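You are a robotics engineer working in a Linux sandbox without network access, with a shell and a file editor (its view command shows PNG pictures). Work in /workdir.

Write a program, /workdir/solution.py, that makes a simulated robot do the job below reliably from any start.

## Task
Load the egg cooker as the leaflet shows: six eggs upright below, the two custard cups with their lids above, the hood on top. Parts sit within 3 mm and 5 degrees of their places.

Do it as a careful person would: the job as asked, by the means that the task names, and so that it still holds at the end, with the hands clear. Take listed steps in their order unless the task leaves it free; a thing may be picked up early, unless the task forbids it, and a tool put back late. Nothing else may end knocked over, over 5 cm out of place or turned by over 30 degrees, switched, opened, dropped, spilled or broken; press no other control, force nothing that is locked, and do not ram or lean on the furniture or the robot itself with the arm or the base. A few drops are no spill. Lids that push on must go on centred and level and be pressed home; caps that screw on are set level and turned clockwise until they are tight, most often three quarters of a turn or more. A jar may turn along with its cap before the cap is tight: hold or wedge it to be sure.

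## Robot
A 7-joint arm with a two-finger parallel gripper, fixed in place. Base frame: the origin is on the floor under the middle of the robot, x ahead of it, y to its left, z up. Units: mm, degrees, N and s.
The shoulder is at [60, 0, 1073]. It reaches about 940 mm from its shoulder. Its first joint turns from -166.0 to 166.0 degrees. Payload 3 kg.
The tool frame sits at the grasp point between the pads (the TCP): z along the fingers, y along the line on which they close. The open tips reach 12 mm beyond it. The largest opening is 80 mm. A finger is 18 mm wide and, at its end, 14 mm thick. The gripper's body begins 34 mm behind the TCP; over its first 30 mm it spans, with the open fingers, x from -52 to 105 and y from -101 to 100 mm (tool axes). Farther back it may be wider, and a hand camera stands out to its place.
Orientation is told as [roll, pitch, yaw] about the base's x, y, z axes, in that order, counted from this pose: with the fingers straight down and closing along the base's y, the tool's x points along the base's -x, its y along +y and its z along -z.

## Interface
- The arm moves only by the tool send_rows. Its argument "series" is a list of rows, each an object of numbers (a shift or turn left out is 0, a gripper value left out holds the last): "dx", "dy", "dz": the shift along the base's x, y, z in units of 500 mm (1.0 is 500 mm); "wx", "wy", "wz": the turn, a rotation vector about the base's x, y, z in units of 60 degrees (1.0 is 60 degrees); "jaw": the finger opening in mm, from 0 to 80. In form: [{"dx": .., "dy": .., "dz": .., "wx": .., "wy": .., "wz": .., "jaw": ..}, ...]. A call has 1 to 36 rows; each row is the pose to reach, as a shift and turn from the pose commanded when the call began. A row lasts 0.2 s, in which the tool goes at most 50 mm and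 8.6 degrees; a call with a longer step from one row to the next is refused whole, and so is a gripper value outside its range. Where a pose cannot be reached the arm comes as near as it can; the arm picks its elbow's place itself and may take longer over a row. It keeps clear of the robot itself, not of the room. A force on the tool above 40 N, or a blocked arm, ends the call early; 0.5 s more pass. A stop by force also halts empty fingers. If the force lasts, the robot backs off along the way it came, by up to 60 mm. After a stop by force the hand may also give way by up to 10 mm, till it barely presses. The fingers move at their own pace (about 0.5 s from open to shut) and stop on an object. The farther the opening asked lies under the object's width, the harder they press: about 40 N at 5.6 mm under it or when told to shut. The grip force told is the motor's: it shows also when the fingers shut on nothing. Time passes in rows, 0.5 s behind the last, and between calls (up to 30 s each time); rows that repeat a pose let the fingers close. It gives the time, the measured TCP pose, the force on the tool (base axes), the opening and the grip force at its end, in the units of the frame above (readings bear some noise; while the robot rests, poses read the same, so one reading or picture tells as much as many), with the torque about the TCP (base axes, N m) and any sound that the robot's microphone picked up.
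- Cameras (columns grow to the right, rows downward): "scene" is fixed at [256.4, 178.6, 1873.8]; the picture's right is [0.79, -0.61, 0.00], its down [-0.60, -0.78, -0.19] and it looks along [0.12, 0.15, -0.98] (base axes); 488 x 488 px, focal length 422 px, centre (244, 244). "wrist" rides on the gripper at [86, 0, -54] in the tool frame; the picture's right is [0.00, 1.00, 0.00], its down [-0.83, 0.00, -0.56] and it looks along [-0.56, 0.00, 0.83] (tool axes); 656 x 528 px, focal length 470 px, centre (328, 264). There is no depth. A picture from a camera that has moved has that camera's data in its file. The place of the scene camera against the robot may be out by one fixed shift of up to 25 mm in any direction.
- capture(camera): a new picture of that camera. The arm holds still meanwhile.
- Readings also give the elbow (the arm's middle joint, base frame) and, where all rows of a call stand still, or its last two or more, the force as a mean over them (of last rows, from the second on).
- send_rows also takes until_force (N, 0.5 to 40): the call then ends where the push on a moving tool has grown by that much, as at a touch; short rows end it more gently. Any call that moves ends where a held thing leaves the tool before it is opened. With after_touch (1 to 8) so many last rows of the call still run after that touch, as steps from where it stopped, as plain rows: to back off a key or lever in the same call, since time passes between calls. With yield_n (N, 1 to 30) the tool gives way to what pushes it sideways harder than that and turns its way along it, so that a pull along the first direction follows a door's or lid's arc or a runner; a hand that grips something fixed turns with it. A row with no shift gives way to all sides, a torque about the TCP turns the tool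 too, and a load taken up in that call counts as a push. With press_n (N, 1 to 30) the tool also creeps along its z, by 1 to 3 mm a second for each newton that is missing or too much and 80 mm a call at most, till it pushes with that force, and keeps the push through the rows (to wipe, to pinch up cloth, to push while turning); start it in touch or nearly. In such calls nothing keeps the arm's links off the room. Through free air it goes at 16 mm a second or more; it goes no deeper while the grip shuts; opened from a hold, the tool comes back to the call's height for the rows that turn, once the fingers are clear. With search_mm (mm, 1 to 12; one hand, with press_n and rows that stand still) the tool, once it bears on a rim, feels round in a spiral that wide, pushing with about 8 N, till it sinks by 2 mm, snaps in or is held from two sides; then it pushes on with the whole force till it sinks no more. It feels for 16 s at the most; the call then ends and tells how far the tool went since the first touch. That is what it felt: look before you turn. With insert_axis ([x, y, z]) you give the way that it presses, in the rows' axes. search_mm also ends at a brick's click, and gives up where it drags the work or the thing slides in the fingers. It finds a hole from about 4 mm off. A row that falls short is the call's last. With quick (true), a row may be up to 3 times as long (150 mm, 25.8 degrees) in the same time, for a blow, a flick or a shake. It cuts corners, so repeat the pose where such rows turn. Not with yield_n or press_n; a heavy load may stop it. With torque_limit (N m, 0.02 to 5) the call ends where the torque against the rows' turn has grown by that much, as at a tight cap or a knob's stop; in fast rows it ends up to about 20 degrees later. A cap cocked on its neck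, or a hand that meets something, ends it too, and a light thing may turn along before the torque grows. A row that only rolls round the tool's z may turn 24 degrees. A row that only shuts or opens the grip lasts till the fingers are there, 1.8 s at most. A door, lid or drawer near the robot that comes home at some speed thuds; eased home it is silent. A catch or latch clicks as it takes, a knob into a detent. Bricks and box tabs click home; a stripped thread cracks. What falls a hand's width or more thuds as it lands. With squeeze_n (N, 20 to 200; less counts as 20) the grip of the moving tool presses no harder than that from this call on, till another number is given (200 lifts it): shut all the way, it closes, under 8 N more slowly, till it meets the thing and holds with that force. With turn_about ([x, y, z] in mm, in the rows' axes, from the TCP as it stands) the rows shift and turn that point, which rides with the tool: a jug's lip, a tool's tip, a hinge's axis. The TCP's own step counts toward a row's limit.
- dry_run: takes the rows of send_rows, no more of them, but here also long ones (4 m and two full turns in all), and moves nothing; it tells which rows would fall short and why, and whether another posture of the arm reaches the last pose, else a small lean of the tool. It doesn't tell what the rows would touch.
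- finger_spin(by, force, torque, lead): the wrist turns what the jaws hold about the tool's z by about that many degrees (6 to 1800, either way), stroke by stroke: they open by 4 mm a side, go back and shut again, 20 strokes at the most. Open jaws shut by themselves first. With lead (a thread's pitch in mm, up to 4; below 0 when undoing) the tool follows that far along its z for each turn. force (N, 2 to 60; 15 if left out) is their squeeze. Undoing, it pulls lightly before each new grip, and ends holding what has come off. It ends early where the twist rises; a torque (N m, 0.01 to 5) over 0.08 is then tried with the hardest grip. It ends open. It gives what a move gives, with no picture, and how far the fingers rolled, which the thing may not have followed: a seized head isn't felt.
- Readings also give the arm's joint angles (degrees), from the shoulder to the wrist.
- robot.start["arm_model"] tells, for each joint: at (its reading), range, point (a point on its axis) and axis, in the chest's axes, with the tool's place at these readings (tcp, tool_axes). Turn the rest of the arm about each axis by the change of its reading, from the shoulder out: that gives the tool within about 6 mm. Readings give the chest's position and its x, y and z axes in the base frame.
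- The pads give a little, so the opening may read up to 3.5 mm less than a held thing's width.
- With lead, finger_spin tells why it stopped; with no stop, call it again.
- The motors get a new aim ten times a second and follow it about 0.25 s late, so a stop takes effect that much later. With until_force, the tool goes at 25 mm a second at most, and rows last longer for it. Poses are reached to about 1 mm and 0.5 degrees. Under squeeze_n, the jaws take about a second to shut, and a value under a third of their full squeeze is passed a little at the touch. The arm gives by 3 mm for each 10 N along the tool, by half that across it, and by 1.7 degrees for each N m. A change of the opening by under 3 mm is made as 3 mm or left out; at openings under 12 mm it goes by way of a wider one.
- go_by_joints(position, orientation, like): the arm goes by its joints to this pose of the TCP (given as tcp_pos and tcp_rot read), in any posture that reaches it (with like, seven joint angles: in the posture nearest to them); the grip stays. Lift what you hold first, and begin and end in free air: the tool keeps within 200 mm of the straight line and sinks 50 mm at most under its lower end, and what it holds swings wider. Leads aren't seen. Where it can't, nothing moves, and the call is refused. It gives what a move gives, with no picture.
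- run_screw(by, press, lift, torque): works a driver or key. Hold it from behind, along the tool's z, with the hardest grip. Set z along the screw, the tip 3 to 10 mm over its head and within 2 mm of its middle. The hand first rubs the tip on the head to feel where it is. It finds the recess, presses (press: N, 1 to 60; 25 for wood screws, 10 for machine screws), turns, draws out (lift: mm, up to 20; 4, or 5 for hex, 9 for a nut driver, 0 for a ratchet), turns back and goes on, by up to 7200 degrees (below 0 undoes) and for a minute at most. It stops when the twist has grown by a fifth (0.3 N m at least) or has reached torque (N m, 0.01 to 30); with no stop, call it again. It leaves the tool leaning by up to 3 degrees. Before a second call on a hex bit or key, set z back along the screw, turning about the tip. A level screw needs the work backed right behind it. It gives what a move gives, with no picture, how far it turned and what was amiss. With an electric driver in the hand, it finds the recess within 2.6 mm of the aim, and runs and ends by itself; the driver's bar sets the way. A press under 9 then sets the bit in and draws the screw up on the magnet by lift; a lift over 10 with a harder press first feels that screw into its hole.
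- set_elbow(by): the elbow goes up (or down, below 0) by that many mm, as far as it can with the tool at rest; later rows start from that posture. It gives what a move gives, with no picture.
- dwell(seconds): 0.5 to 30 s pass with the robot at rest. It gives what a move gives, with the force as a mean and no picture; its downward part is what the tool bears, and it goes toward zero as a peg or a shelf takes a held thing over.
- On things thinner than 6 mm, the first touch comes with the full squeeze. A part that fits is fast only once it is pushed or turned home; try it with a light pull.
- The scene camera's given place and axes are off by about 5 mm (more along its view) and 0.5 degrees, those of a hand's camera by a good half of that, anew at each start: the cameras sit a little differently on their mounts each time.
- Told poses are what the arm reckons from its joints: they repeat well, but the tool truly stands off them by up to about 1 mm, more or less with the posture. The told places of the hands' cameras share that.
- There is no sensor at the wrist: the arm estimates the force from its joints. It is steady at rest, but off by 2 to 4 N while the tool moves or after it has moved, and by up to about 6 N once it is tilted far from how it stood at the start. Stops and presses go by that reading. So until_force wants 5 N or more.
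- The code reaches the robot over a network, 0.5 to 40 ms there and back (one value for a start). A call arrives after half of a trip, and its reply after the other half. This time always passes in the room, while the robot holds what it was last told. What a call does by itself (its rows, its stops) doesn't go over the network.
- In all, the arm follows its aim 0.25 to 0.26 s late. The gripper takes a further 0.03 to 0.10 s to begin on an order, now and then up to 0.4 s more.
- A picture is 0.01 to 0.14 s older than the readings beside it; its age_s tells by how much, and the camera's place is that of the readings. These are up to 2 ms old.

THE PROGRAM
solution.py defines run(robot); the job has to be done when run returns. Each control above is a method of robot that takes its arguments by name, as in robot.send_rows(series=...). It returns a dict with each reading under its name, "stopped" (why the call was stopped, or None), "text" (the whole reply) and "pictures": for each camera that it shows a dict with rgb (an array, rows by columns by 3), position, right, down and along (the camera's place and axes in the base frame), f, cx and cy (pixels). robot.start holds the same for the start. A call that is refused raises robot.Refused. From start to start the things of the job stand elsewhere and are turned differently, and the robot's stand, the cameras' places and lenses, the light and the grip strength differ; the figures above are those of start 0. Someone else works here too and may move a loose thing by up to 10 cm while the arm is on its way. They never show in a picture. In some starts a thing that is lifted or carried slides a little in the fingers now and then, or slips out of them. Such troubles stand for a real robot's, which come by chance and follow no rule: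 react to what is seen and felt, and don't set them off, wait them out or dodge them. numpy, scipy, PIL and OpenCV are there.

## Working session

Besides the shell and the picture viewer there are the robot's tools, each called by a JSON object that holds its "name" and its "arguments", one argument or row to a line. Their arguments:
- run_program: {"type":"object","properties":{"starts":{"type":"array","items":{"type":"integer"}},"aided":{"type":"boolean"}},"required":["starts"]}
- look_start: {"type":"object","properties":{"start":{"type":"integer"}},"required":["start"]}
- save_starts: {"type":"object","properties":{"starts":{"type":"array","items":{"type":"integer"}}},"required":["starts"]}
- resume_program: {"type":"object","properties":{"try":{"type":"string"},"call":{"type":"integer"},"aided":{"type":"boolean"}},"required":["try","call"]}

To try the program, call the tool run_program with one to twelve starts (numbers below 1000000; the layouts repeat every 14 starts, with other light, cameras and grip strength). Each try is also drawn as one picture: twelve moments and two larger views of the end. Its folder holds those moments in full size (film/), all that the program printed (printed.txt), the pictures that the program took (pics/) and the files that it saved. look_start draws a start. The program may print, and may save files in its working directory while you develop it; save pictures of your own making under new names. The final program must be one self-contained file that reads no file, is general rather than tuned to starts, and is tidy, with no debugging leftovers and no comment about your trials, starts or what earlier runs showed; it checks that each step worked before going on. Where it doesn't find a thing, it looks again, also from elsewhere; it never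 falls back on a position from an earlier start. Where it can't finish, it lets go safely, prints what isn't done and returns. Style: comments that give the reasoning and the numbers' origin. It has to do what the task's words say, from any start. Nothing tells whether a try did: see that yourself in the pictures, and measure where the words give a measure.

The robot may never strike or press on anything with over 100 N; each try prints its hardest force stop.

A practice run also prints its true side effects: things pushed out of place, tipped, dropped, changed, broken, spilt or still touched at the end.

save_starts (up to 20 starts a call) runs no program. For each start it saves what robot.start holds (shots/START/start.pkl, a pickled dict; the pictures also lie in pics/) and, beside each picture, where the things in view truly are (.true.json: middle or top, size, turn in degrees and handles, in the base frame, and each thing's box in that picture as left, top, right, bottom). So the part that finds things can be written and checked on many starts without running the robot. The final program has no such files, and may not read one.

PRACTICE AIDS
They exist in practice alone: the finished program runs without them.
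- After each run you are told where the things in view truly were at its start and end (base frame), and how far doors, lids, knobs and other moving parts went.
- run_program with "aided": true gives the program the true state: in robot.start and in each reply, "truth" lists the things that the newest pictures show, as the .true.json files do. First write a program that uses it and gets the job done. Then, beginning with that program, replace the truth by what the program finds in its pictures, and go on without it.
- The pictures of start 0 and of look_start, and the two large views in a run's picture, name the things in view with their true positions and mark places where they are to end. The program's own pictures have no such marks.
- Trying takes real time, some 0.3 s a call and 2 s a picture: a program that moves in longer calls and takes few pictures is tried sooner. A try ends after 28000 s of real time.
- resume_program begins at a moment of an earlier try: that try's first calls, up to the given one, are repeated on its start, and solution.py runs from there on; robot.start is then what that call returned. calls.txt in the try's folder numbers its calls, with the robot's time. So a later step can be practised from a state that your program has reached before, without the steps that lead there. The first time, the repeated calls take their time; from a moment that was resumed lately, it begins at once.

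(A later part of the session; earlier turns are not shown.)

```bash
cd /workdir && cat src/p4_search.py src/p5_arm.py
```

```text
# ----------------------------------------------------------------------------------------------
# Finding things: a stencil is slid over a plan view, and its best places are tried by a fit
# ----------------------------------------------------------------------------------------------

CELL = 3.0  # mm to a cell of a plan view


def beyond_box(x, y, half_x, half_y):
    """How far points lie outside a rectangle (below 0 inside it)."""
    return np.maximum(np.abs(x) - half_x, np.abs(y) - half_y)


def from_holes(x, y):
    return np.min([np.hypot(x - hole_x, y - hole_y) for hole_x, hole_y in RACK_HOLES], axis=0)


def band(offset, width, margin):
    """Material where `offset` is within `width` of 0, and none for `margin` farther on both sides."""
    return np.abs(offset) < width, np.abs(offset) < width + margin


def patch(offset, margin):
    """Material where `offset` is below 0, and none for `margin` round it."""
    return offset < 0, offset < margin


def leaflet_corners(x, y):
    """The two corners of its foot; a straight edge alone could be the table's."""
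    return beyond_box(x, y - 10, LEAFLET_HALF, 10) < 0, beyond_box(np.abs(x) - LEAFLET_HALF + 20, y - 4, 60, 16) < 0


@dataclass
class Stencil:
    channel: str
    height: float  # of the feature, over the thing's underside
    shape: callable  # (x, y) -> where the channel is high, and where it counts at all
    radius: float
    period: float  # the turn after which it looks the same; 0 if it is round
    least: float  # contrast that is worth a fit


STENCILS = dict(
    cooker=Stencil("green", 58, lambda x, y: band(beyond_box(x, y, 104.5, 72.5), 4, 8), 150, 180, 0.2),
    rack=Stencil("white", PLATE, lambda x, y: patch(np.maximum(beyond_box(x, y, 95, 63), HOLE_RADIUS - from_holes(x, y)), 18),
                 140, 180, 0.4),
    shelf=Stencil("white", PLATE, lambda x, y: patch(beyond_box(x, y, 97, 65), 8), 135, 180, 0.4),
    hood=Stencil("green", 82, lambda x, y: patch(beyond_box(x, y, 26, 8), 14), 48, 180, 0.4),
    leaflet=Stencil("white", 0, leaflet_corners, 255, 360, 0.3),
    tray=Stencil("socket", 22, lambda x, y: patch(from_holes(x, y) - HOLE_RADIUS, 14), 105, 180, 0.35),
    cup=Stencil("custard", 34, lambda x, y: patch(np.hypot(x, y) - 22, 12), 36, 0, 0.3),
    lid=Stencil("blue", 6, lambda x, y: patch(np.hypot(x, y) - 27, 9), 39, 0, 0.2),
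    egg=Stencil("shell", 24, lambda x, y: patch(np.hypot(x, y) - 21, 14), 36, 0, 0.25),
    collar=Stencil("streak", 51, lambda x, y: band(beyond_box(x, y, 95, 63), 4, 8), 140, 180, 0.1),
)


def plan_view(views, channel, z):
    """A channel laid out on the level z, as a mean over the views, and the place of its first cell."""
    spots = np.vstack([view.on_level([(0, 0), view.size * (1, 0), view.size * (0, 1), view.size], z) for view in views])
    places = np.array([view.camera[:3, 3] for view in views])
    low = np.maximum(spots.min(axis=0), places.min(axis=0) - 600)
    high = np.minimum(spots.max(axis=0), places.max(axis=0) + 600)
    points = np.dstack(np.meshgrid(np.arange(low[0], high[0], CELL), np.arange(low[1], high[1], CELL), z))
    total, weight = 0, 1e-6
    for view in views:
        pixels, depth = view.project(points)
        pixels = np.clip(pixels, -2, view.size + 1)
        steepness = unit(view.camera[:3, 3] - points)[..., 2]
        share = view.sample(view.open, pixels) * steepness ** 6
        total += share * view.sample(cv2.GaussianBlur(getattr(view, channel), (0, 0), 1.0), pixels)
        weight += share
    return np.where(weight > 0.01, total / weight, np.nan).astype(np.float32), points[0, 0]


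def mean_under(plan, mask):
    return cv2.filter2D(plan, -1, mask / mask.sum(), borderType=cv2.BORDER_REPLICATE)


def likely_places(kind, views, floor, most):
    """The best few places for a thing that stands at the height `floor`."""
    stencil = STENCILS[kind]
    plan, corner = plan_view(views, stencil.channel, floor + stencil.height)
    low, high = np.nan_to_num(plan, nan=0.25), np.nan_to_num(plan, nan=0.6)  # what is unseen speaks against a place
    cells = np.ceil(stencil.radius / CELL)
    x, y = np.meshgrid(*[np.arange(-cells, cells + 1) * CELL] * 2)
    yaws = np.arange(0, stencil.period, 4.0) if stencil.period else np.zeros(1)
    best, best_yaw = np.zeros_like(low), np.zeros_like(low)
    for yaw in yaws:
        cos, sin = np.cos(np.radians(yaw)), np.sin(np.radians(yaw))
        inside, counts = stencil.shape(cos * x + sin * y, cos * y - sin * x)
        contrast = mean_under(low, counts & inside) - mean_under(high, counts & ~inside)
        best_yaw[contrast > best] = yaw
        best = np.maximum(best, contrast)
    for _ in range(most):
        _, contrast, _, (column, row) = cv2.minMaxLoc(best)
        if contrast < stencil.least:
            return
        yield flat(corner[0] + column * CELL, corner[1] + row * CELL, floor, best_yaw[row, column])
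        cv2.circle(best, (column, row), int(30 / CELL), 0, -1)


def middle(kind, frame):
    return apply(frame, (0, 0, MIDDLE[kind]))


def egg_at(waist, toward, tipped):
    """An egg whose narrow end is tipped from upright toward a heading."""
    return pose(waist, spin((0, 0, toward)) @ spin((0, tipped, 0))) @ flat(z=-EGG_WAIST)


# How far each thing may lean where it stands: the board's edge is a step of 8 mm.
LEANS = dict(cooker=0.3, tray=0.1, leaflet=0.1, rack=2, shelf=2, collar=3, hood=3, cup=5, lid=15, egg=30)


def locate(kind, guess, views, reach):
    """The best fit near a guess, from the views that show that place."""
    views = [view for view in views if view.shows(middle(kind, guess))[0]]
    if not views:
        return Fit(guess, np.zeros(1), np.zeros(1))
    doubt = (reach, reach, reach / 2, LEANS[kind], LEANS[kind], 30 if kind == "egg" else 5)
    best = fit(kind, guess, views, reach, doubt)
    if kind == "egg":
        # It may stand or lie any way, and its ends differ little; it takes clear evidence to change its attitude.
        waist = middle(kind, best.pose)
        for other in [egg_at(waist, 0, 0), *(egg_at(waist, toward, 90) for toward in (0, 60, 120)), None]:
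            other = best.pose @ pose((0, 0, EGG_LENGTH), spin((180, 0, 0))) if other is None else other
            rival = fit(kind, other, views, 5.0, doubt)
            best = rival if rival.score > best.score + 0.03 else best
        best.pose = egg_at(middle(kind, best.pose), heading(best.pose[:3, 2]), tilt(best.pose))
    return best


@dataclass(eq=False)
class Thing:
    kind: str
    pose: np.ndarray
    loaded: bool = False  # seen in its place in the cooker

    @property
    def middle(self):
        return middle(self.kind, self.pose)


# What is to be found, in the order of search, and the share of an outline that must show to believe it.
COUNTS = dict(cooker=1, leaflet=1, rack=1, shelf=1, hood=1, tray=1, cup=2, lid=2, egg=6, collar=1)
LEAST_SCORE = dict(cooker=0.5, leaflet=0.45, rack=0.6, shelf=0.6, hood=0.35, tray=0.0, cup=0.4, lid=0.45, egg=0.35, collar=0.35)
SMALL = ("egg", "cup", "lid")


class Table:
    """What is known of the things on the table."""

    def __init__(self):
        self.things = []
        self.floor = 748.0  # the board's top; a first guess, till the cooker has been measured

    def all(self, kind, loaded=None):
        return [thing for thing in self.things if thing.kind == kind and loaded in (None, thing.loaded)]

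    def one(self, kind):
        return self.all(kind)[0]

    def missing(self):
        return [kind for kind, count in COUNTS.items() if len(self.all(kind)) < count]

    def taken(self, kind, frame, others):
        """Whether another thing is where this one would be; that also rules out the leaflet's drawings."""
        spot = middle(kind, frame)
        for other in others:
            x, y, _ = apply(inverse(other.pose), spot)
            if other.kind == "leaflet":
                inside = y > 0 and abs(x) < LEAFLET_HALF + 0.3 * y
            elif other.kind in SMALL:
                inside = kind in SMALL and np.linalg.norm(spot - other.middle) < (36 if kind == other.kind else 24)
            else:
                inside = beyond_box(x, y, 95, 63) < (20 if kind not in SMALL else -np.inf)
            if inside:
                return True
        return False

    def update(self, views, kinds=tuple(COUNTS), floor=None):
        """Refits the loose things in view, and searches for those that are missing or not where they were.

        Returns the things that the views confirm.
        """
        seen, doubtful = [], []
        for thing in self.things:
            if thing.loaded or thing.kind not in kinds:
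                continue
            result = locate(thing.kind, thing.pose, views, 5.0)
            if result.score > max(LEAST_SCORE[thing.kind], 0.25):
                thing.pose = result.pose
                seen.append(thing)
            elif thing.kind != "tray" and any(view.shows(thing.middle)[0] for view in views):
                doubtful.append(thing)
        for kind in kinds:
            stale = [thing for thing in doubtful if thing.kind == kind]
            if not stale and kind not in self.missing():
                continue
            for guess in likely_places(kind, views, floor or self.floor, COUNTS[kind] + 5):
                settled = [thing for thing in self.things if thing not in stale]
                if sum(thing.kind == kind for thing in settled) == COUNTS[kind]:
                    break
                if self.taken(kind, guess, settled):
                    continue
                result = locate(kind, guess, views, 10.0)
                if result.score < LEAST_SCORE[kind] or self.taken(kind, result.pose, settled):
                    continue
                # Things are moved by 10 cm at most, so a stale one nearby is this one.
                near = sorted((thing for thing in stale if distance(thing.pose, result.pose) < 140),
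                              key=lambda thing: distance(thing.pose, result.pose))
                if near:
                    near[0].pose = result.pose
                    stale.remove(near[0])
                    seen.append(near[0])
                elif kind in self.missing():
                    self.things.append(Thing(kind, result.pose))
                    seen.append(self.things[-1])
        return seen


# ----------------------------------------------------------------------------------------------
# The arm
# ----------------------------------------------------------------------------------------------

class Kinematics:
    """The arm's joints, from the model that the robot gives, to foresee what is in reach."""

    JOINT_MARGIN = 4.0  # the robot's own choice of elbow differs a little from the one made here
    FULL_STRETCH = 713.0  # shoulder to wrist; the links add up to 719, where the arm locks straight

    def __init__(self, start):
        model = start["arm_model"]
        chest = pose(start["chest position"], np.array(start["chest axes"]).T)
        self.zero = np.array(model["at"])
        self.low, self.high = np.array(model["range"]).T
        self.points = apply(chest, model["point"])
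        self.axes = unit(np.array(model["axis"]) @ chest[:3, :3].T)
        self.tool = chest @ pose(model["tcp"], spin(spin_of(np.array(model["tool_axes"]).T)))
        self.shoulder = self.points[0]

    def forward(self, joints):
        """The tool's pose, and a point and the direction of each joint's axis."""
        frame, points, axes = np.eye(4), [], []
        for point, axis, turn in zip(self.points, self.axes, joints - self.zero):
            points.append(apply(frame, point))
            axes.append(frame[:3, :3] @ axis)
            rotation = spin(axis * turn)
            frame = frame @ pose(point - rotation @ point, rotation)
        return frame @ self.tool, np.array(points), np.array(axes)

    def slack(self, tool):
        """How far a pose is short of full stretch.  The wrist lies 207 mm behind the TCP and 88 mm beside that line."""
        offset = apply(tool, (0, 0, -207)) - self.shoulder
        along = offset @ tool[:3, 2]
        return self.FULL_STRETCH - np.hypot(along, np.sqrt(offset @ offset - along ** 2) - 88)

    def forearm(self, joints):
        """Points along the middle of the arm, from the elbow to the wrist."""
        points = self.forward(joints)[1]
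        return np.linspace(points[3], points[5], 8)

    def step(self, joints, goal):
        """The joints that reach a pose close by with the least motion, or None."""
        lever = 300.0  # weighs a turn (in radians) against a shift
        for _ in range(12):
            tool, points, axes = self.forward(joints)
            turn = cv2.Rodrigues(goal[:3, :3] @ tool[:3, :3].T)[0].ravel()
            miss = np.r_[goal[:3, 3] - tool[:3, 3], lever * turn]
            if np.linalg.norm(miss) < 1.0:
                inside = np.minimum(joints - self.low, self.high - joints).min() > self.JOINT_MARGIN
                return joints if inside else None
            jacobian = np.hstack([np.cross(axes, tool[:3, 3] - points), lever * axes]).T
            damped = jacobian @ jacobian.T + 8.0 ** 2 * np.eye(6)
            joints = joints + np.degrees(jacobian.T @ np.linalg.solve(damped, miss))
        return None

    def follow(self, joints, stances):
        """The joints at the end of a path, or None where it leaves the arm's range."""
        for tool in sample_path(stances, 70.0, 15.0):
            joints = self.step(joints, tool) if self.slack(tool) > 0 else None
            if joints is None:
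                return None
        return joints


def leg_length(a, b, step, turn):
    return max(np.linalg.norm((b - a)[:3]) / step, np.linalg.norm((b - a)[3:]) / turn)


def sample_path(stances, step, turn):
    for a, b in zip(stances, stances[1:]):
        count = max(1, int(np.ceil(leg_length(a, b, step, turn))))
        for share in np.arange(1, count + 1) / count:
            yield pose_of(a + share * (b - a))


class Arm:
    """Sends rows to the robot and keeps its last readings."""

    STEP, TURN = 45.0, 7.5  # per row; the interface allows 50 mm and 8.6 degrees
    ROWS = 35  # per call, which leaves one row to come to rest in

    def __init__(self, robot):
        self.robot = robot
        self.kinematics = Kinematics(robot.start)
        self.read(robot.start)

    def read(self, reply):
        turn = Rotation.from_euler("xyz", reply["tcp_rot"], degrees=True).as_matrix()
        self.tool = pose(reply["tcp_pos"], turn @ FINGERS_DOWN)
        self.joints = np.array(reply["joint angles"])
        self.gap = reply["finger_gap"]
        self.force = np.array(reply["force"])
        self.stopped = reply["stopped"]

    @property
    def stance(self):
        return stance_of(self.tool)

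    def send(self, poses, **options):
        """One call through these poses.  Rows count from the measured pose, which also takes out
        the small lag that friction leaves after each move."""
        jaw = {"jaw": float(options.pop("jaw"))} if "jaw" in options else {}
        rows = []
        for goal in poses:
            shift = (goal[:3, 3] - self.tool[:3, 3]) / 500
            turn = spin_of(goal[:3, :3] @ self.tool[:3, :3].T) / 60
            rows.append(dict(zip(("dx", "dy", "dz", "wx", "wy", "wz"), map(float, np.r_[shift, turn])), **jaw))
        self.read(self.robot.send_rows(series=rows, **options))

    def eased_legs(self, stances, pace):
        """The path as lists of row poses.  Each starts and ends gently, and turns by 90 degrees at
        most, so that the rows' rotation vectors stay well under half a turn."""
        for a, b in zip(stances, stances[1:]):
            length = leg_length(a, b, self.STEP * pace, self.TURN * pace)
            pieces = int(np.ceil(max(length / (self.ROWS - 4), np.linalg.norm((b - a)[3:]) / 90)))
            for piece in range(pieces):
                for count in itertools.count(1):
                    middles = np.arange(count) + 0.5
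                    speeds = np.minimum(1, np.minimum(middles, count - middles) / 2.5)
                    if speeds.sum() >= length / pieces:
                        break
                shares = (piece + np.cumsum(speeds) / speeds.sum()) / pieces
                yield [pose_of(a + share * (b - a)) for share in shares]

    def go(self, stances, pace=1.0, **options):
        """Moves through free air along a path that begins at the present stance."""
        calls = []
        for leg in self.eased_legs(stances, pace):
            turned = calls and np.linalg.norm(spin_of(leg[-1][:3, :3] @ calls[-1][0][:3, :3].T))
            if calls and len(calls[-1]) + len(leg) <= self.ROWS and turned < 100:
                calls[-1] += leg
            else:
                calls.append(leg)
        for poses in calls:
            self.send(poses + poses[-1:], **options)
            if self.stopped:
                raise Trouble(f"the arm was stopped: {self.stopped}")
            if distance(self.tool, poses[-1]) > 8:
                raise Trouble("the arm fell short of its aim")

    def swing_to(self, goal, bearing):
        """Goes to a pose in free air by the joints, and ends with the elbow up.  Tells whether it could."""
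        turn = Rotation.from_matrix(goal[:3, :3] @ FINGERS_DOWN).as_euler("xyz", degrees=True)
        try:
            self.read(self.robot.go_by_joints(position=goal[:3, 3].tolist(), orientation=turn.tolist(),
                                              like=[float(bearing), 0, 0, 90, 0, 90, 0]))
        except self.robot.Refused:
            return False
        if self.stopped:
            raise Trouble(f"the arm was stopped: {self.stopped}")
        return True

    def line_to(self, goal):
        """The straight path to a pose close by."""
        start, end = self.stance, stance_of(goal)
        end[3] = start[3] + wrap(end[3] - start[3])
        return [start, end]

    def feel(self, goal, step, limit):
        """Creeps to a pose by `step` mm a row.  Tells whether it met `limit` newtons on the way."""
        poses = list(sample_path(self.line_to(goal), step, 1.5 * step))
        for first in range(0, len(poses), self.ROWS):
            batch = poses[first:first + self.ROWS]
            self.send(batch + batch[-1:], until_force=limit)
            if self.stopped:
                return True
        return False

    def set_gap(self, gap, **options):
        self.send([self.tool] * 2, jaw=gap, **options)
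```

```bash
cd /workdir && cat src/p6_plan.py src/p7_job.py
```

```text
# ----------------------------------------------------------------------------------------------
# Planning: where the hand fits, how to grip, and the way there
# ----------------------------------------------------------------------------------------------

def walls(half_x, half_y, thickness, top):
    half = thickness / 2
    return ([(side * (half_x - half), 0, top, half, half_y, 0, 0) for side in (-1, 1)]
            + [(0, side * (half_y - half), top, half_x, half, 0, 0) for side in (-1, 1)])


# Things as obstacles: (x, y, top, half length, half width, radius, dome).  Each is a rectangle, grown
# sideways by the radius and all round by the dome, and solid down to the table.  So where the hand
# is clear, it is also clear all the way up.
SOLIDS = dict(
    cooker=[(0, 0, 50, 107, 75, 0, 0), *walls(107, 75, 12, 60), (0, 0, 50, 14, 87, 0, 0)],  # the last is its knob
    rack=[(0, 0, PLATE, 95, 63, 0, 0), (0, 0, 42, 14, 3, 0, 0)],
    shelf=[(0, 0, 10, 97, 65, 0, 0), (0, 0, 36, 14, 3, 0, 0)],
    collar=[*walls(101, 69, 3, 63), *walls(101, 69, 9, 52)],
    hood=[(0, 0, 70, 97, 65, 0, 0), (0, 0, 91, 25, 6, 0, 0)],
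    cup=[(0, 0, 40, 0, 0, 28, 0)],
    lid=[(0, 0, 11, 0, 0, 28.5, 0), (0, 0, 26, 0, 0, 8, 0)],
    egg=[(0, 0, z, 0, 0, 0, radius) for z, radius in ((19, 19.5), (25, 21.5), (33, 19.7), (41, 15.3))],
    tray=[(0, 0, TRAY_TOP, 96, 65, 0, 0)],
    leaflet=[(0, LEAFLET_LEAN * z + 100, z + 25, LEAFLET_HALF + 5, 100, 0, 0) for z in np.arange(0, LEAFLET_HEIGHT, 25)],
)


def solids_of(kind, frame):
    """A thing's solids where it stands, each with the cosine and sine of its turn added."""
    solids = np.array(SOLIDS[kind], float)
    solids[:, :3] = apply(frame, solids[:, :3])
    solids[:, 2] += solids[:, 3:5] @ np.abs(frame[2, :2]) + solids[:, 5] * np.hypot(*frame[2, :2])
    yaw = np.radians(heading(frame[:3, 0]))
    return np.column_stack([solids, np.tile((np.cos(yaw), np.sin(yaw)), (len(solids), 1))])


def beside(points, solids):
    """How far each point lies from each solid's outline, as seen from above."""
    x, y, _, half_x, half_y, radius, _, cos, sin = solids.T
    dx, dy = points[:, :1] - x, points[:, 1:2] - y
    out_x = np.maximum(np.abs(cos * dx + sin * dy) - half_x, 0)
    out_y = np.maximum(np.abs(cos * dy - sin * dx) - half_y, 0)
    return np.maximum(np.sqrt(out_x ** 2 + out_y ** 2) - radius, 0)


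def clearance(points, solids):
    above = np.maximum(points[:, 2:] - solids[:, 2], 0)
    return (np.sqrt(beside(points, solids) ** 2 + above ** 2) - solids[:, 6]).min(axis=1)


def box_points(*spans, spacing=14.0):
    """Points on the faces of a box that is given by its spans along x, y and z."""
    grid = np.array(list(itertools.product(*(np.linspace(*span, int(np.ptp(span) / spacing) + 2) for span in spans))))
    return grid[((grid == grid.min(axis=0)) | (grid == grid.max(axis=0))).any(axis=1)]


# The hand in the tool's frame, from the robot's description and from touching the table with it leaning.
HAND_BODY = np.vstack([
    box_points((-22, 22), (-102, 102), (-100, -34)),  # palm
    box_points((-52, -30), (-20, 20), (-90, -44)),  # plug behind the palm
    box_points((72, 106), (-20, 20), (-90, -50)), box_points((20, 80), (-10, 10), (-100, -72)),  # camera and bracket
    *(circles([(0, 0)], 55, 10)[0] + (0, 0, z) for z in range(-290, -100, 35)),  # wrist
    *(circles([(0, 0)], 90, 16)[0] + (0, 0, z) for z in (-115, -170)),  # guiding handle
])


def finger_points(gap):
    """The fingers are 14 mm thick at the tip and 26 mm at the palm."""
    levels = ((12, 9, 14), (4, 9, 14), (-5, 9, 16), (-16, 10, 20), (-30, 11, 26))
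    return np.array([(x * half, side * (gap / 2 + share * thick), z) for z, half, thick in levels
                     for x in (-1, 0, 1) for share in (0, 0.5, 1) for side in (-1, 1)])


def load_points(kind):
    """The lowest and widest parts of a thing that is carried."""
    if kind == "egg":
        return np.vstack([circles([(0, 0)], radius, 10)[0] + (0, 0, z) for radius, z in EGG_PROFILE[::45]])
    return circles([(0, 0)], 28.5, 16)[0] if kind in SMALL else rectangle(101, 69, 0, 12)[0]


@dataclass
class Grip:
    tool: np.ndarray  # in the thing's frame
    width: float  # of the thing between the pads
    gap: float  # to come in and to let go with
    cost: float = 0.0


PITCHES = (0, 10, -10, 20, -20, 30, -30, 40, -40)
ALL_ROUND = np.arange(0, 360, 15)


def tip_depth(pitch):
    """How far the fingertips reach below the TCP."""
    return 12 * np.cos(np.radians(pitch)) + 9 * abs(np.sin(np.radians(pitch)))


def part_grips(kind):
    """The ways to take anything but an egg.  The hand may pitch about the line on which the fingers close."""
    grips = []
    for pitch in PITCHES:
        tips = tip_depth(pitch)
        # Each way is (place, yaws, width, cost); the tips stay 2 mm over what is under them.
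        if kind in ("rack", "shelf"):
            ways = [((0, 0, 30 if kind == "rack" else 26), (0, 180), 6, 0)]
        elif kind == "hood":
            ways = [((0, 0, 72 + tips), (0, 180), 12, 0), ((0, 0, 72 + tips), (90, 270), 50, 2)]
        elif kind == "collar":  # across wall and ledge; in the cooker, the inner finger has room between the eggs
            ways = [((x, side * 64.5, 49), (0, 180), 9, abs(x) / 60) for x in (-31, 0, 31) for side in (-1, 1)]
            ways += [((side * 96.5, 0, 49), (90, 270), 9, 1) for side in (-1, 1)]
        elif kind == "cup":
            ways = [((0, 0, 32), ALL_ROUND, 56, 0)]
        else:
            ways = [((0, 0, 12.5 + tips), ALL_ROUND, 16, 0)]
        for place, yaws, width, cost in ways:
            for yaw in yaws:
                tool = tool_at(place, yaw, pitch)
                if clearance(apply(tool, HAND_BODY), solids_of(kind, pose())).min() > 5:
                    grips += [Grip(tool, width, width + 14, cost), Grip(tool, width, width + 7, cost + 1)]
    return grips


def egg_grips(egg, yaws, pitches):
    """Grips across the waist, with yaws counted from the way that the narrow end points.

    A standing egg is taken square to its axis, a tipped one with the fingers closing level.  The TCP
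    stays a little behind the waist, to keep the fingertips off the plate that the egg sits in.
    """
    tipped = tilt(egg.pose) if tilt(egg.pose) > 20 else 0
    level = inverse(egg_at((0, 0, 0), 0, tipped))
    grips = []
    for yaw, pitch in itertools.product(yaws, pitches):
        tool = level @ tool_at((0, 0, 0), yaw, pitch) @ flat(z=-4)
        width = np.ptp(EGG_PROFILE[:, 1] * tool[2, 1] + np.outer((-1, 1), EGG_PROFILE[:, 0]) * np.hypot(*tool[:2, 1]))
        grips += [Grip(tool, width, width + 10), Grip(tool, width, width + 6, 1)]
    return grips


def nested(tipped):
    """The pose of an egg that rests in a hole at the origin, with its narrow end tipped toward x."""
    egg = egg_at((0, 0, 0), 0, tipped)
    section = apply(egg, [(side * radius, 0, z) for radius, z in EGG_PROFILE for side in (-1, 1)])
    section = section[np.argsort(section[:, 2])]
    low, high = np.minimum.accumulate(section[:, 0]), np.maximum.accumulate(section[:, 0])
    rim = np.argmax(high - low >= 2 * HOLE_RADIUS)
    return flat(-(low[rim] + high[rim]) / 2, 0, -section[rim, 2]) @ egg


class Planner:
    """Plans among the things as they are known now, leaving out the one that is being handled."""

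    def __init__(self, kinematics, table, handled=None):
        self.kinematics, self.handled = kinematics, handled
        self.solids = np.vstack([(0, 0, table.floor, 2000, 2000, 0, 0, 1, 0)]
                                + [solids_of(thing.kind, thing.pose) for thing in table.things if thing is not handled])
        self.costs = {}

    def stance(self, tool):
        """The last joint lets the yaw range from 119 degrees right of the arm's bearing to 209 left."""
        stance = stance_of(tool)
        straight = heading(stance[:3] - self.kinematics.shoulder) + 45
        stance[3] = straight + wrap(stance[3] - straight)
        return stance

    def cost(self, tool, gap):
        """How awkward a pose is: 0 if roomy, upright and easily reached, infinite if it can't be taken."""
        key = (np.round(tool * 50).astype(int).tobytes(), gap)
        if key not in self.costs:
            self.costs[key] = self.judge(tool, gap)
        return self.costs[key]

    def judge(self, tool, gap):
        stance, lean, slack = self.stance(tool), angle(tool[:3, 2], -UP), self.kinematics.slack(tool)
        twist = abs(stance[3] - heading(stance[:3] - self.kinematics.shoulder) - 45)
        if lean > 50 or twist > 150 or slack < 0:
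            return np.inf
        near = self.solids[beside(tool[None, :3, 3], self.solids)[0] < 150 + 5 * lean]
        # The least room, and the room that is as good as more, is 1.5 and 7 mm for the fingers, 6 and 25 for the rest.
        pinch = max((7 - clearance(apply(tool, finger_points(gap)), near).min()) / 5.5,
                    (25 - clearance(apply(tool, HAND_BODY), near).min()) / 19, 0)
        if pinch > 1:
            return np.inf
        return 4 * pinch ** 2 + (lean / 25) ** 2 + (twist / 130) ** 4 + max(1 - slack / 40, 0) ** 2 * 3

    def route(self, joints, start, goal, gap, load=None):
        """A path up, across and down, and the joints at its end, or None.

        `load` is the handled thing's pose in the tool's frame.  It passes 25 mm over everything, as it
        may slide in the fingers, and the hand passes 15 mm over.
        """
        points = np.vstack([HAND_BODY[::2], finger_points(gap)])
        if load is not None:
            points = np.vstack([points, apply(load, load_points(self.handled.kind)) + 10 * goal[2, :3] * -1])
        start, end = self.stance(start), self.stance(goal)
        inward = np.r_[unit(self.kinematics.shoulder[:2] - (start + end)[:2] / 2), np.zeros(4)]
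        ways = []
        for detour in (0, 100, 200):  # toward the robot, round the leaflet
            across = np.array([start, *([(start + end) / 2 + detour * inward] if detour else []), end])
            across[:, 2] = max(start[2], end[2])
            rise = 0.0
            for tool in sample_path([across[0], *across], 25.0, 10.0):
                placed = apply(tool, points)
                under = beside(placed, self.solids) < self.solids[:, 6] + 15
                rise = max(rise, ((self.solids[:, 2] + self.solids[:, 6] + 15 - placed[:, 2:]) * under).max())
            across[:, 2] += rise
            ways.append((rise + detour, [start, *across, end]))
            if rise < 150:
                break
        for _, path in sorted(ways, key=lambda way: way[0]):
            reached = self.kinematics.follow(joints, path)
            if reached is not None and clearance(self.kinematics.forearm(reached), self.solids).min() > 75:
                return path, reached
        return None

    def best_seat(self, joints, start, grip, seats, bound=np.inf):
        """The cost and the pose of the handiest seat that the gripped thing can be taken to, or None."""
        costs = [self.cost(seat @ grip.tool, grip.gap) for seat in seats]
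        for index in np.argsort(costs)[:6]:
            if costs[index] < bound and self.route(joints, start, seats[index] @ grip.tool, grip.width, inverse(grip.tool)):
                return costs[index], seats[index]
        return None

    def best_grip(self, joints, start, grips, seats):
        """The grip that is handiest at both ends of the move, or None."""
        picks = [grip.cost + self.cost(self.handled.pose @ grip.tool, grip.gap) for grip in grips]
        totals = [pick + min(self.cost(seat @ grip.tool, grip.gap) for seat in seats) if pick < np.inf else pick
                  for pick, grip in zip(picks, grips)]
        for index in np.argsort(totals)[:40]:
            tool = self.handled.pose @ grips[index].tool
            there = totals[index] < np.inf and self.route(joints, start, tool, grips[index].gap)
            if there and self.best_seat(there[1], tool, grips[index], seats):
                return grips[index]
        return None


# ----------------------------------------------------------------------------------------------
# The job
# ----------------------------------------------------------------------------------------------

ORDER = ("rack", "egg", "collar", "shelf", "cup", "lid", "hood")
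CAMERA_DIP = 55.8  # how steeply the camera looks down while the fingers are upright
WIDE_OPEN = 80.0
HOVER = 70.0  # at this height over its grip, a thing is in the middle of the picture

# The squeeze in N: the least that the jaws give for what is frail, more where a thing's weight has a lever.
SQUEEZE = dict(rack=60, egg=20, collar=60, shelf=60, cup=30, lid=40, hood=60)
# How high over its seat a part is measured in the fingers: clear of all that it must then pass.
LAST_LOOK = dict(rack=30, egg=55, collar=60, shelf=28, cup=48, lid=22, hood=78)


def vantage(target, reach, yaw, elevation):
    """The tool pose from which the camera has the target in the middle of its picture."""
    tool = tool_at((0, 0, 0), yaw, elevation - CAMERA_DIP)
    camera = tool @ CAMERA_MOUNT
    return pose(target - reach * camera[:3, 2] - camera[:3, 3], tool[:3, :3])


def turned_seats(seat, kind):
    return [seat @ flat(yaw=yaw) for yaw in (ALL_ROUND if kind in SMALL else (0, 180))]


def misfit(kind, frame, seat):
    """How far a part is off a seat, in mm and in degrees."""
    offset = inverse(seat) @ frame
    turn = 0 if kind in SMALL else abs(wrap(heading(offset[:3, 0]), 180))
    return np.linalg.norm(middle(kind, frame) - middle(kind, seat)), max(turn, tilt(offset))


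class Job:
    def __init__(self, robot):
        self.robot, self.arm, self.eye, self.table = robot, Arm(robot), Eye(), Table()
        self.shoulder = self.arm.kinematics.shoulder
        self.held = None

    # ----- Moving and looking

    def planner(self, handled=None):
        return Planner(self.arm.kinematics, self.table, handled)

    def snap(self):
        return View(self.robot.capture(camera="wrist")["pictures"]["wrist"], self.arm.gap, self.eye)

    def travel(self, goal, planner, grip=None):
        """Goes to a pose with the fingers wide open, or carries a thing there at a gentler pace."""
        gap, load = (grip.width, inverse(grip.tool)) if grip else (WIDE_OPEN, None)
        way = planner.route(self.arm.joints, self.arm.tool, goal, gap, load)
        if way is None:
            raise Trouble("found no way there")
        self.arm.go(way[0], **(dict(pace=0.7) if grip else dict(jaw=WIDE_OPEN)))

    def rise(self, by):
        self.arm.go(self.arm.line_to(raised(self.arm.tool, by)), pace=0.5)

    def look(self, target, reach, turn, elevation):
        """A picture of a point, from as near to the given angle as the arm and the things about allow."""
        planner, options = self.planner(), []
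        for aside, steeper, farther in itertools.product((0, 15, -15, 30, -30, 50, -50), (0, 10, -10, -20), (0, 60)):
            tool = vantage(target, reach + farther, heading(target - self.shoulder) + turn + aside, elevation + steeper)
            sight = target + np.outer(np.arange(90, reach, 20), -(tool @ CAMERA_MOUNT)[:3, 2])
            hidden = clearance(sight, planner.solids).min() < 20
            options.append((abs(aside) / 15 + abs(steeper) / 8 + farther / 30 + 4 * hidden, tool))
        for _, tool in sorted(options, key=lambda option: option[0]):
            if planner.cost(raised(tool, -15), WIDE_OPEN) < np.inf and planner.route(self.arm.joints, self.arm.tool, tool, WIDE_OPEN):
                self.travel(tool, planner)
                return self.snap()
        raise Trouble("found no place to look from")

    def fan(self, bearings, rings):
        """Pictures from high above, going by the joints so that the elbow stays up."""
        self.arm.go(self.arm.line_to(raised(self.arm.tool, max(1120 - self.arm.tool[2, 3], 0))), jaw=WIDE_OPEN)
        if abs(self.arm.joints[0] - bearings[-1]) < abs(self.arm.joints[0] - bearings[0]):
            bearings = bearings[::-1]
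        views = []
        for bearing, (radius, reach, elevation) in zip(bearings, itertools.cycle(rings)):
            target = apply(flat(*self.shoulder[:2], self.table.floor, bearing), (radius, 0, 0))
            if self.arm.swing_to(vantage(target, reach, bearing, elevation), bearing):
                views.append(self.snap())
        return views

    def survey(self, wide=False):
        """Pictures of the whole table top.  The scene camera is aimed at it, which gives the bearing."""
        scene = self.robot.start["pictures"]["scene"]
        place, along = np.array(scene["position"]), np.array(scene["along"])
        bearing = heading(place + along * (self.table.floor - place[2]) / along[2] - self.shoulder)
        if wide:
            return self.fan(bearing + np.arange(-77, 78, 11), ((640, 480, 76), (380, 480, 90), (860, 560, 58)))
        return self.fan(bearing + np.arange(-60, 61, 12), ((480, 520, 86), (760, 560, 68)))

    def get_bearings(self):
        """Finds everything, and calibrates the camera on the cooker and the plates from five sides."""
        views = self.survey()
        self.eye.balance(views)
        landmarks = ("cooker", "leaflet", "rack", "shelf")
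        self.table.update(views, landmarks)
        if set(landmarks) & set(self.table.missing()):
            views += self.survey(wide=True)
            self.table.update(views, landmarks)
        if not self.table.all("cooker"):
            raise Trouble("the cooker was not found")
        cooker = self.table.one("cooker")
        close = [self.look(cooker.middle - (0, 0, 20), *how)
                 for how in ((280, 0, 80), (270, -90, 60), (260, 0, 45), (270, 90, 60), (260, 155, 70))]
        things = [thing for thing in self.table.things if thing.kind != "leaflet"]
        results = fit_together([thing.kind for thing in things], [thing.pose for thing in things], close + views,
                               8.0, (10, 10, 10, 1, 1, 10), calibrate=True)
        if results[0].score < LEAST_SCORE["cooker"]:
            raise Trouble("the cooker could not be measured")
        for thing, result in zip(things, results):
            thing.pose = result.pose
        self.table.floor = cooker.pose[2, 3]
        self.table.update(views + close)

    def search(self, kind):
        """Looks the table over again, and then more widely, till one more loose thing of a kind is known."""
        for wide in (False, True):
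            if not self.table.all(kind, loaded=False):
                self.table.update(self.survey(wide))
        if not self.table.all(kind, loaded=False):
            raise Trouble(f"no {kind} was found")

    def study(self, thing):
        """Two close pictures of a thing, which also bring its neighbours up to date."""
        before, small = thing.middle, thing.kind in SMALL
        views = [self.look(before, 190 if small else 300, 45, 52), self.look(before, 280 if small else 350, -20, 72)]
        if thing not in self.table.update(views):
            self.table.things.remove(thing)
            raise Trouble(f"the {thing.kind} is not where it was")
        if np.linalg.norm(thing.middle - before) > 25:
            raise Trouble(f"the {thing.kind} was moved")
        return views

    # ----- Where things belong

    def seats(self, kind):
        """The places of a kind of part, by the measured poses of the parts that bear it."""
        def on(bearer, places):
            return [thing.pose @ flat(*place) for thing in self.table.all(bearer) if thing.loaded or bearer == "cooker"
                    for place in places]

        if kind == "egg":
            return [hole @ nested(0) for hole in on("rack", [(x, y, PLATE) for x, y in RACK_HOLES])]
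        return on(*dict(rack=("cooker", [(0, 0, 46)]), collar=("cooker", [(0, 0, 52)]), shelf=("collar", [(0, 0, 52)]),
                        cup=("shelf", [(-53, 0, PLATE), (53, 0, PLATE)]), lid=("cup", [(0, 0, 34)]),
                        hood=("shelf", [(0, 0, PLATE)]))[kind])

    def vacant(self, thing, seats):
        others = [other.middle for other in self.table.all(thing.kind) if other is not thing]
        return [seat for seat in seats if all(np.linalg.norm(middle(thing.kind, seat) - spot) > 35 for spot in others)]

    def moves(self, thing):
        """What may be done with a thing, as (grips, seats), the best first."""
        seats = self.vacant(thing, self.seats(thing.kind))
        if thing.kind != "egg":
            yield part_grips(thing.kind), seats
            return
        tipped = tilt(thing.pose)
        grips = egg_grips(thing, (0, 180) if tipped > 20 else ALL_ROUND, PITCHES)
        if tipped < 60:
            # The holes beside the tab are hard to reach once they have neighbours, so they come first.
            yield grips, [seat for seat in seats if distance(seat, self.table.one("rack").pose) < 50]
            yield grips, seats
        # The hand can't turn an egg by 90 degrees so near the table, but a hole holds it half way.
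        holes = [tray.pose @ flat(x, y, TRAY_TOP) for tray in self.table.all("tray") for x, y in RACK_HOLES]
        holes += [seat @ inverse(nested(0)) for seat in seats]
        for left in (max(tipped - 55, 0), max(tipped - 30, 0)):
            yield grips, self.vacant(thing, [hole @ flat(yaw=yaw) @ nested(left) for hole in holes for yaw in ALL_ROUND[::2]])
        # Hemmed in, it is first moved as it lies, by any grip that fits.
        yield (egg_grips(thing, ALL_ROUND, (0, 20, -20)),
               self.vacant(thing, [hole @ flat(yaw=yaw) @ nested(tipped) for hole in holes for yaw in ALL_ROUND[::4]]))

    # ----- Handling

    def pick(self, thing, grip, views):
        """Takes a thing, after a last look from just above.  Returns the grip as it came out."""
        self.travel(raised(thing.pose @ grip.tool, HOVER), self.planner())
        last = self.snap()
        result = fit(thing.kind, thing.pose, views + [last], 3.0, (3, 3, 3, 2, 2, 2))
        if result.agree[-1] < 0.6 * LEAST_SCORE[thing.kind] * result.sought[-1]:
            self.table.update([last])
            raise Trouble(f"the {thing.kind} was moved")
        thing.pose = result.pose
        goal = thing.pose @ grip.tool
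        self.arm.send([raised(goal, HOVER)] * 3, jaw=grip.gap)
        if self.arm.feel(goal, 5.0, 12.0):
            raise Trouble(f"the hand touched something on its way down to the {thing.kind}")
        self.held = thing
        self.arm.set_gap(0, squeeze_n=SQUEEZE[thing.kind])
        if not grip.width - 5 < self.arm.gap < grip.width + 3:
            raise Trouble(f"the fingers missed the {thing.kind}")
        # Closing centres the thing between the pads; along them, it is where the arm stopped.
        error = inverse(goal) @ self.arm.tool
        return replace(grip, tool=grip.tool @ flat(error[0, 3], 0, error[2, 3]))

    def regauge(self, thing, grip):
        """The grip as the camera sees it now, since the thing may have slid."""
        view = self.snap().riding()
        result = fit(thing.kind, inverse(grip.tool), [view], 8.0, (4, 0.5, 4, 1, 2, 0.5))
        return replace(grip, tool=inverse(result.pose)) if result.score > 0.3 else grip

    def put(self, thing, grip, seats):
        """Carries the held thing to the handiest of the seats, sets it down by feel and lets go."""
        planner = self.planner(thing)
        choice = planner.best_seat(self.arm.joints, self.arm.tool, grip, seats)
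        if choice is None:
            raise Trouble(f"found no way to the {thing.kind}'s place")
        seat = choice[1]
        self.arm.go(self.arm.line_to(raised(self.arm.tool, 12)), pace=0.15)
        self.travel(raised(seat @ grip.tool, LAST_LOOK[thing.kind]), planner, grip)
        grip = self.regauge(thing, grip)
        goal = seat @ grip.tool
        self.arm.go(self.arm.line_to(raised(goal, LAST_LOOK[thing.kind])), pace=0.2)
        if not self.arm.feel(raised(goal, 14), 5.0, 10.0):
            self.arm.feel(raised(goal, -4), 1.0, 7.0)
        self.let_go(thing, grip)

    def let_go(self, thing, grip):
        thing.pose = self.arm.tool @ inverse(grip.tool)
        self.arm.set_gap(grip.gap)
        self.held = None
        self.rise(60)

    def inspect(self, thing):
        """Looks at a thing that was set down, and notes whether it sits in a seat."""
        reach = 190 if thing.kind in SMALL else 300
        views = [self.look(thing.middle, reach, turn, 52) for turn in (-40, 45)]
        result = locate(thing.kind, thing.pose, views, 5.0)
        if result.score < LEAST_SCORE[thing.kind]:
            self.table.things.remove(thing)
            raise Trouble(f"the {thing.kind} is not where it was set down")
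        thing.pose = result.pose
        shift, turn = min(misfit(thing.kind, thing.pose, seat) for seat in self.seats(thing.kind))
        thing.loaded = shift < 2.3 and turn < 3.5

    def handle(self, thing):
        """One move of a thing toward its place."""
        views = self.study(thing)
        planner = self.planner(thing)
        for grips, seats in self.moves(thing):
            if seats and (thing.kind != "egg" or len(seats) <= 6):
                seats = [each for seat in seats for each in turned_seats(seat, thing.kind)]
            grip = seats and planner.best_grip(self.arm.joints, self.arm.tool, grips, seats)
            if grip:
                self.put(thing, self.pick(thing, grip, views), seats)
                self.inspect(thing)
                return
        raise Trouble(f"found no way to grip the {thing.kind}")

    def recover(self):
        if self.held:
            self.arm.set_gap(min(self.arm.gap + 10, WIDE_OPEN))
            self.held = None
        self.rise(60)

    def load(self, kind):
        troubles = 0
        for _ in range(3 * COUNTS[kind] + 6):
            if len(self.table.all(kind, loaded=True)) == COUNTS[kind]:
                return
            try:
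                self.search(kind)
                loose = sorted(self.table.all(kind, loaded=False), key=lambda thing: tilt(thing.pose) > 20)
                self.handle(loose[0])
            except Trouble as trouble:
                print(trouble)
                self.recover()
        raise Trouble(f"the {kind} could not be loaded")


def run(robot):
    job = Job(robot)
    job.get_bearings()
    for kind in ORDER:
        job.load(kind)
```

```bash
cd /workdir && cat dev/hook.py dev/lib.py dev/util.py dev/mk.sh; ls runs/011_start0 runs/011_start0/film; ls runs/011_start0/pics | head
```

```text
# ---- development logging
import pickle, time, traceback
LOG=[]; TRUTH={}
KINDS={'egg rack':'rack','egg':'egg','steam collar':'collar','cup shelf':'shelf','custard cup':'cup','cup lid':'lid','steam hood':'hood'}
SIZE=dict(rack=42,egg=56,collar=63,shelf=36,cup=40,lid=26,hood=91)
np.set_printoptions(precision=1,suppress=True,linewidth=200)
NOTES=open('notes.txt','w')
def note(*a): print(f'[{len(LOG)}|p{Spy.pics}]',*a,file=NOTES,flush=True)
class Spy:
    pics=0
    def __init__(s,r): s.r=r; s.start=r.start; s.Refused=r.Refused; s.truth=[]
    def __getattr__(s,n):
        def call(**k):
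            try: r=getattr(s.r,n)(**k)
            except s.r.Refused as e: note('REFUSED',n,str(e)[:200]); raise
            if n=='capture': Spy.pics+=1; s.truth=r.get('truth',[])
            LOG.append((n,k,{a:b for a,b in r.items() if a!='pictures'}))
            if r.get('stopped'): note('  stop:',str(r['stopped'])[:110],'z %.1f'%r['tcp_pos'][2],r['force'],'gap',r['finger_gap'])
            return r
        return call
def versus(job,kind,frame):
    c=apply(frame,(0,0,SIZE[kind]/2)); T=[t for t in job.robot.truth if KINDS.get(t['name'])==kind]
    if not T: return ''
    t=min(T,key=lambda t:np.linalg.norm(c-t['centre']))
    return f"true-est {np.array(t['centre'])-c} tilt {t['tilt']}/{tilt(frame):.1f}"+('' if kind in SMALL else f" dyaw {wrap(t['yaw']-heading(frame[:,0]),180):.1f}")
def after(cls,name,fn):
    old=getattr(cls,name)
    def new(self,*a,**k):
        try: r=old(self,*a,**k)
        except Trouble as e: note('TROUBLE in',name,e); raise
        fn(self,r,*a,**k); return r
    setattr(cls,name,new)
LAST=[None]; _ft=fit_together
def fit_together(*a,**k):
    r=_ft(*a,**k); LAST[0]=r[0]; return r
def sc(): return 'sc '+' '.join('%.2f/%d'%(a/max(b,1),b) for a,b in zip(LAST[0].agree,LAST[0].sought))
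def state(j): LOG.append(('state',{},dict(things=[(t.kind,t.pose.copy(),t.loaded) for t in j.table.things],eye=copy.deepcopy(j.eye),floor=j.table.floor,pics=Spy.pics)))
after(Job,'get_bearings',lambda j,r:(note('bearings fix',j.eye.fix[:3,3],'floor %.1f'%j.table.floor,'missing',j.table.missing()),state(j)))
after(Job,'study',lambda j,r,t:(note('study',t.kind,t.middle,versus(j,t.kind,t.pose)),state(j)))
after(Job,'pick',lambda j,r,t,g,v:(note(' pick',sc(),'stance',j.arm.stance[3:],'gap %.1f/%.1f'%(j.arm.gap,g.width),'q',j.arm.joints.round().astype(int),versus(j,t.kind,t.pose)),LOG.append(('grip',{},dict(kind=t.kind,grip=r.tool,pics=Spy.pics)))))
after(Job,'regauge',lambda j,r,t,g:note(' hand',sc(),'slid',middle(t.kind,inverse(r.tool))-middle(t.kind,inverse(g.tool)),spin_of(r.tool[:3,:3].T@g.tool[:3,:3]),'gap',j.arm.gap,versus(j,t.kind,j.arm.tool@inverse(r.tool))))
_lg=Job.let_go
def let_go(j,t,g):
    f=j.arm.tool@inverse(g.tool); s=min(j.seats(t.kind),key=lambda s:distance(s,f)); note(' drop off-seat',middle(t.kind,f)-middle(t.kind,s),'stance',j.arm.stance[3:],'force',j.arm.force); _lg(j,t,g)
Job.let_go=let_go
def _ins(j,r,t):
    s=min(j.seats(t.kind),key=lambda s:distance(s,t.pose)); note(' check',t.loaded,sc(),'off',middle(t.kind,t.pose)-middle(t.kind,s),'%.1f'%misfit(t.kind,t.pose,s)[1],versus(j,t.kind,t.pose)); state(j)
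after(Job,'inspect',_ins)
for _n in('put','handle','search','load'): after(Job,_n,lambda *a,**k:None)
_run=run
def run(robot):
    t0=time.process_time()
    try: _run(Spy(robot))
    except Exception: note(traceback.format_exc()); print('CRASH')
    note('cpu %.0f'%(time.process_time()-t0)); pickle.dump(LOG,open('log.pkl','wb'))
import sys,os; sys.path.insert(0,'/workdir/dev')
from util import *
for _f in sorted(glob.glob('/workdir/src/p*.py')): exec(compile(open(_f).read(),_f,'exec'))
from types import SimpleNamespace as NS
KIND={'egg rack':'rack','egg':'egg','steam collar':'collar','cup shelf':'shelf','custard cup':'cup','cup lid':'lid','steam hood':'hood','egg cooker':'cooker'}
np.set_printoptions(precision=2,suppress=True,linewidth=200)
def truepose(t):
    return flat(t['centre'][0],t['centre'][1],t['centre'][2]-t['size'][2]/2,t['yaw'])
def draw(view,kind,frame,img=None,col=(255,0,255),S=1):
    img=np.clip(view.rgb,0,255).astype(np.uint8) if img is None else img
    for e in OUTLINES[kind](apply(inverse(frame),view.camera[:3,3])):
        if len(e.points):
            for p in view.project(apply(frame,e.points))[0]:
                if np.abs(p).max()<3000: cv2.circle(img,tuple(np.round((p+.5)*S-.5).astype(int)),0 if S<2 else 1,col,-1)
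    return img
def setcast(eye,views):
    w=np.concatenate([v.ratios[0][::6,::6].ravel() for v in views]); h=np.concatenate([v.ratios[1][::6,::6].ravel() for v in views])
    m=(w>.42)&(w<.9)&(abs(h)<.1); eye.cast=np.array([np.median(w[m])-.5,np.median(h[m])])
def prep(s,d):
    eye=Eye(); V=[View(o['pic'],o['gap'],eye) for o in d['out']]
    for v,o in zip(V,d['out']): v.tag=o['tag']
    eye.balance([v for v in V if v.tag=='fan'])
    ths=[NS(kind='cooker',pose=flat(*COOKER[s%14],748,-45)@flat(0,4))]+[NS(kind='shelf',pose=truepose(t)) for t in layout(s) if t['name']=='cup shelf']
    r=fit_together([t.kind for t in ths],[t.pose for t in ths],[v for v in V if v.tag=='cal'],6.,(10,10,10,1,1,10),True)
    for t,f in zip(ths,r): t.pose=f.pose
    return eye,V,ths,r
import json,glob,numpy as np,cv2
from PIL import Image
def loadpic(run,n,cam='wrist'):
    f=glob.glob(f'/workdir/runs/{run}*/pics/{n:03d}_{cam}.png')[0]
    d=json.load(open(f[:-4]+'.json')); d={k:(np.array(v) if isinstance(v,list) else v) for k,v in d.items()}
    d['rgb']=np.array(Image.open(f).convert('RGB')); return d
def crop(img,x0,y0,x1,y1,s):
    return cv2.resize(img[y0:y1,x0:x1],None,fx=s,fy=s,interpolation=cv2.INTER_CUBIC)
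def save(img,name): Image.fromarray(np.clip(img,0,255).astype(np.uint8)).save(f'/workdir/view/{name}.png')
import pickle
def dataset(pattern='0[01][89]_*'):
    D={}
    for f in sorted(glob.glob(f'/workdir/runs/{pattern}/data.pkl')):
        d=pickle.load(open(f,'rb'))
        for o in d['out']: o['pic']['rgb']=cv2.imdecode(o['pic']['rgb'],1)
        D[int(f.split('start')[1].split('/')[0])]=d
    return D
def grid(ims,cols,s=1.):
    ims=[cv2.resize(np.ascontiguousarray(i),None,fx=s,fy=s,interpolation=cv2.INTER_AREA if s<1 else cv2.INTER_CUBIC) for i in ims]
    ims=[np.dstack([i]*3) if i.ndim==2 else i for i in ims]
    while len(ims)%cols: ims.append(ims[0]*0)
    return np.vstack([np.hstack(ims[i:i+cols]) for i in range(0,len(ims),cols)])
COOKER={0:(420,462),1:(420,392),2:(420,392),3:(561,462),4:(526,427),5:(561,462),6:(491,392),7:(455,356),8:(455,498),9:(491,533),10:(420,533),11:(455,427),12:(455,498),13:(526,569)}
def layout(s): return [t for t in json.load(open(f'/workdir/shots/{s%14}/pics/000_scene.true.json'))['things'] if t['name'] not in('egg cooker','black work board')]
cd /workdir; cat src/p*.py "$@" > solution.py; python -m py_compile solution.py && echo built
runs/011_start0:
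calls.txt
film
film.png
log.pkl
notes.txt
pics
printed.txt
solution.py

runs/011_start0/film:
00_0s.png
01_32s.png
02_85s.png
03_109s.png
04_137s.png
05_173s.png
06_258s.png
07_324s.png
08_407s.png
09_509s.png
10_707s.png
11_787s.png
000_scene.json
000_scene.png
000_wrist.json
000_wrist.png
003_wrist.json
003_wrist.png
006_wrist.json
006_wrist.png
008_wrist.json
008_wrist.png
```

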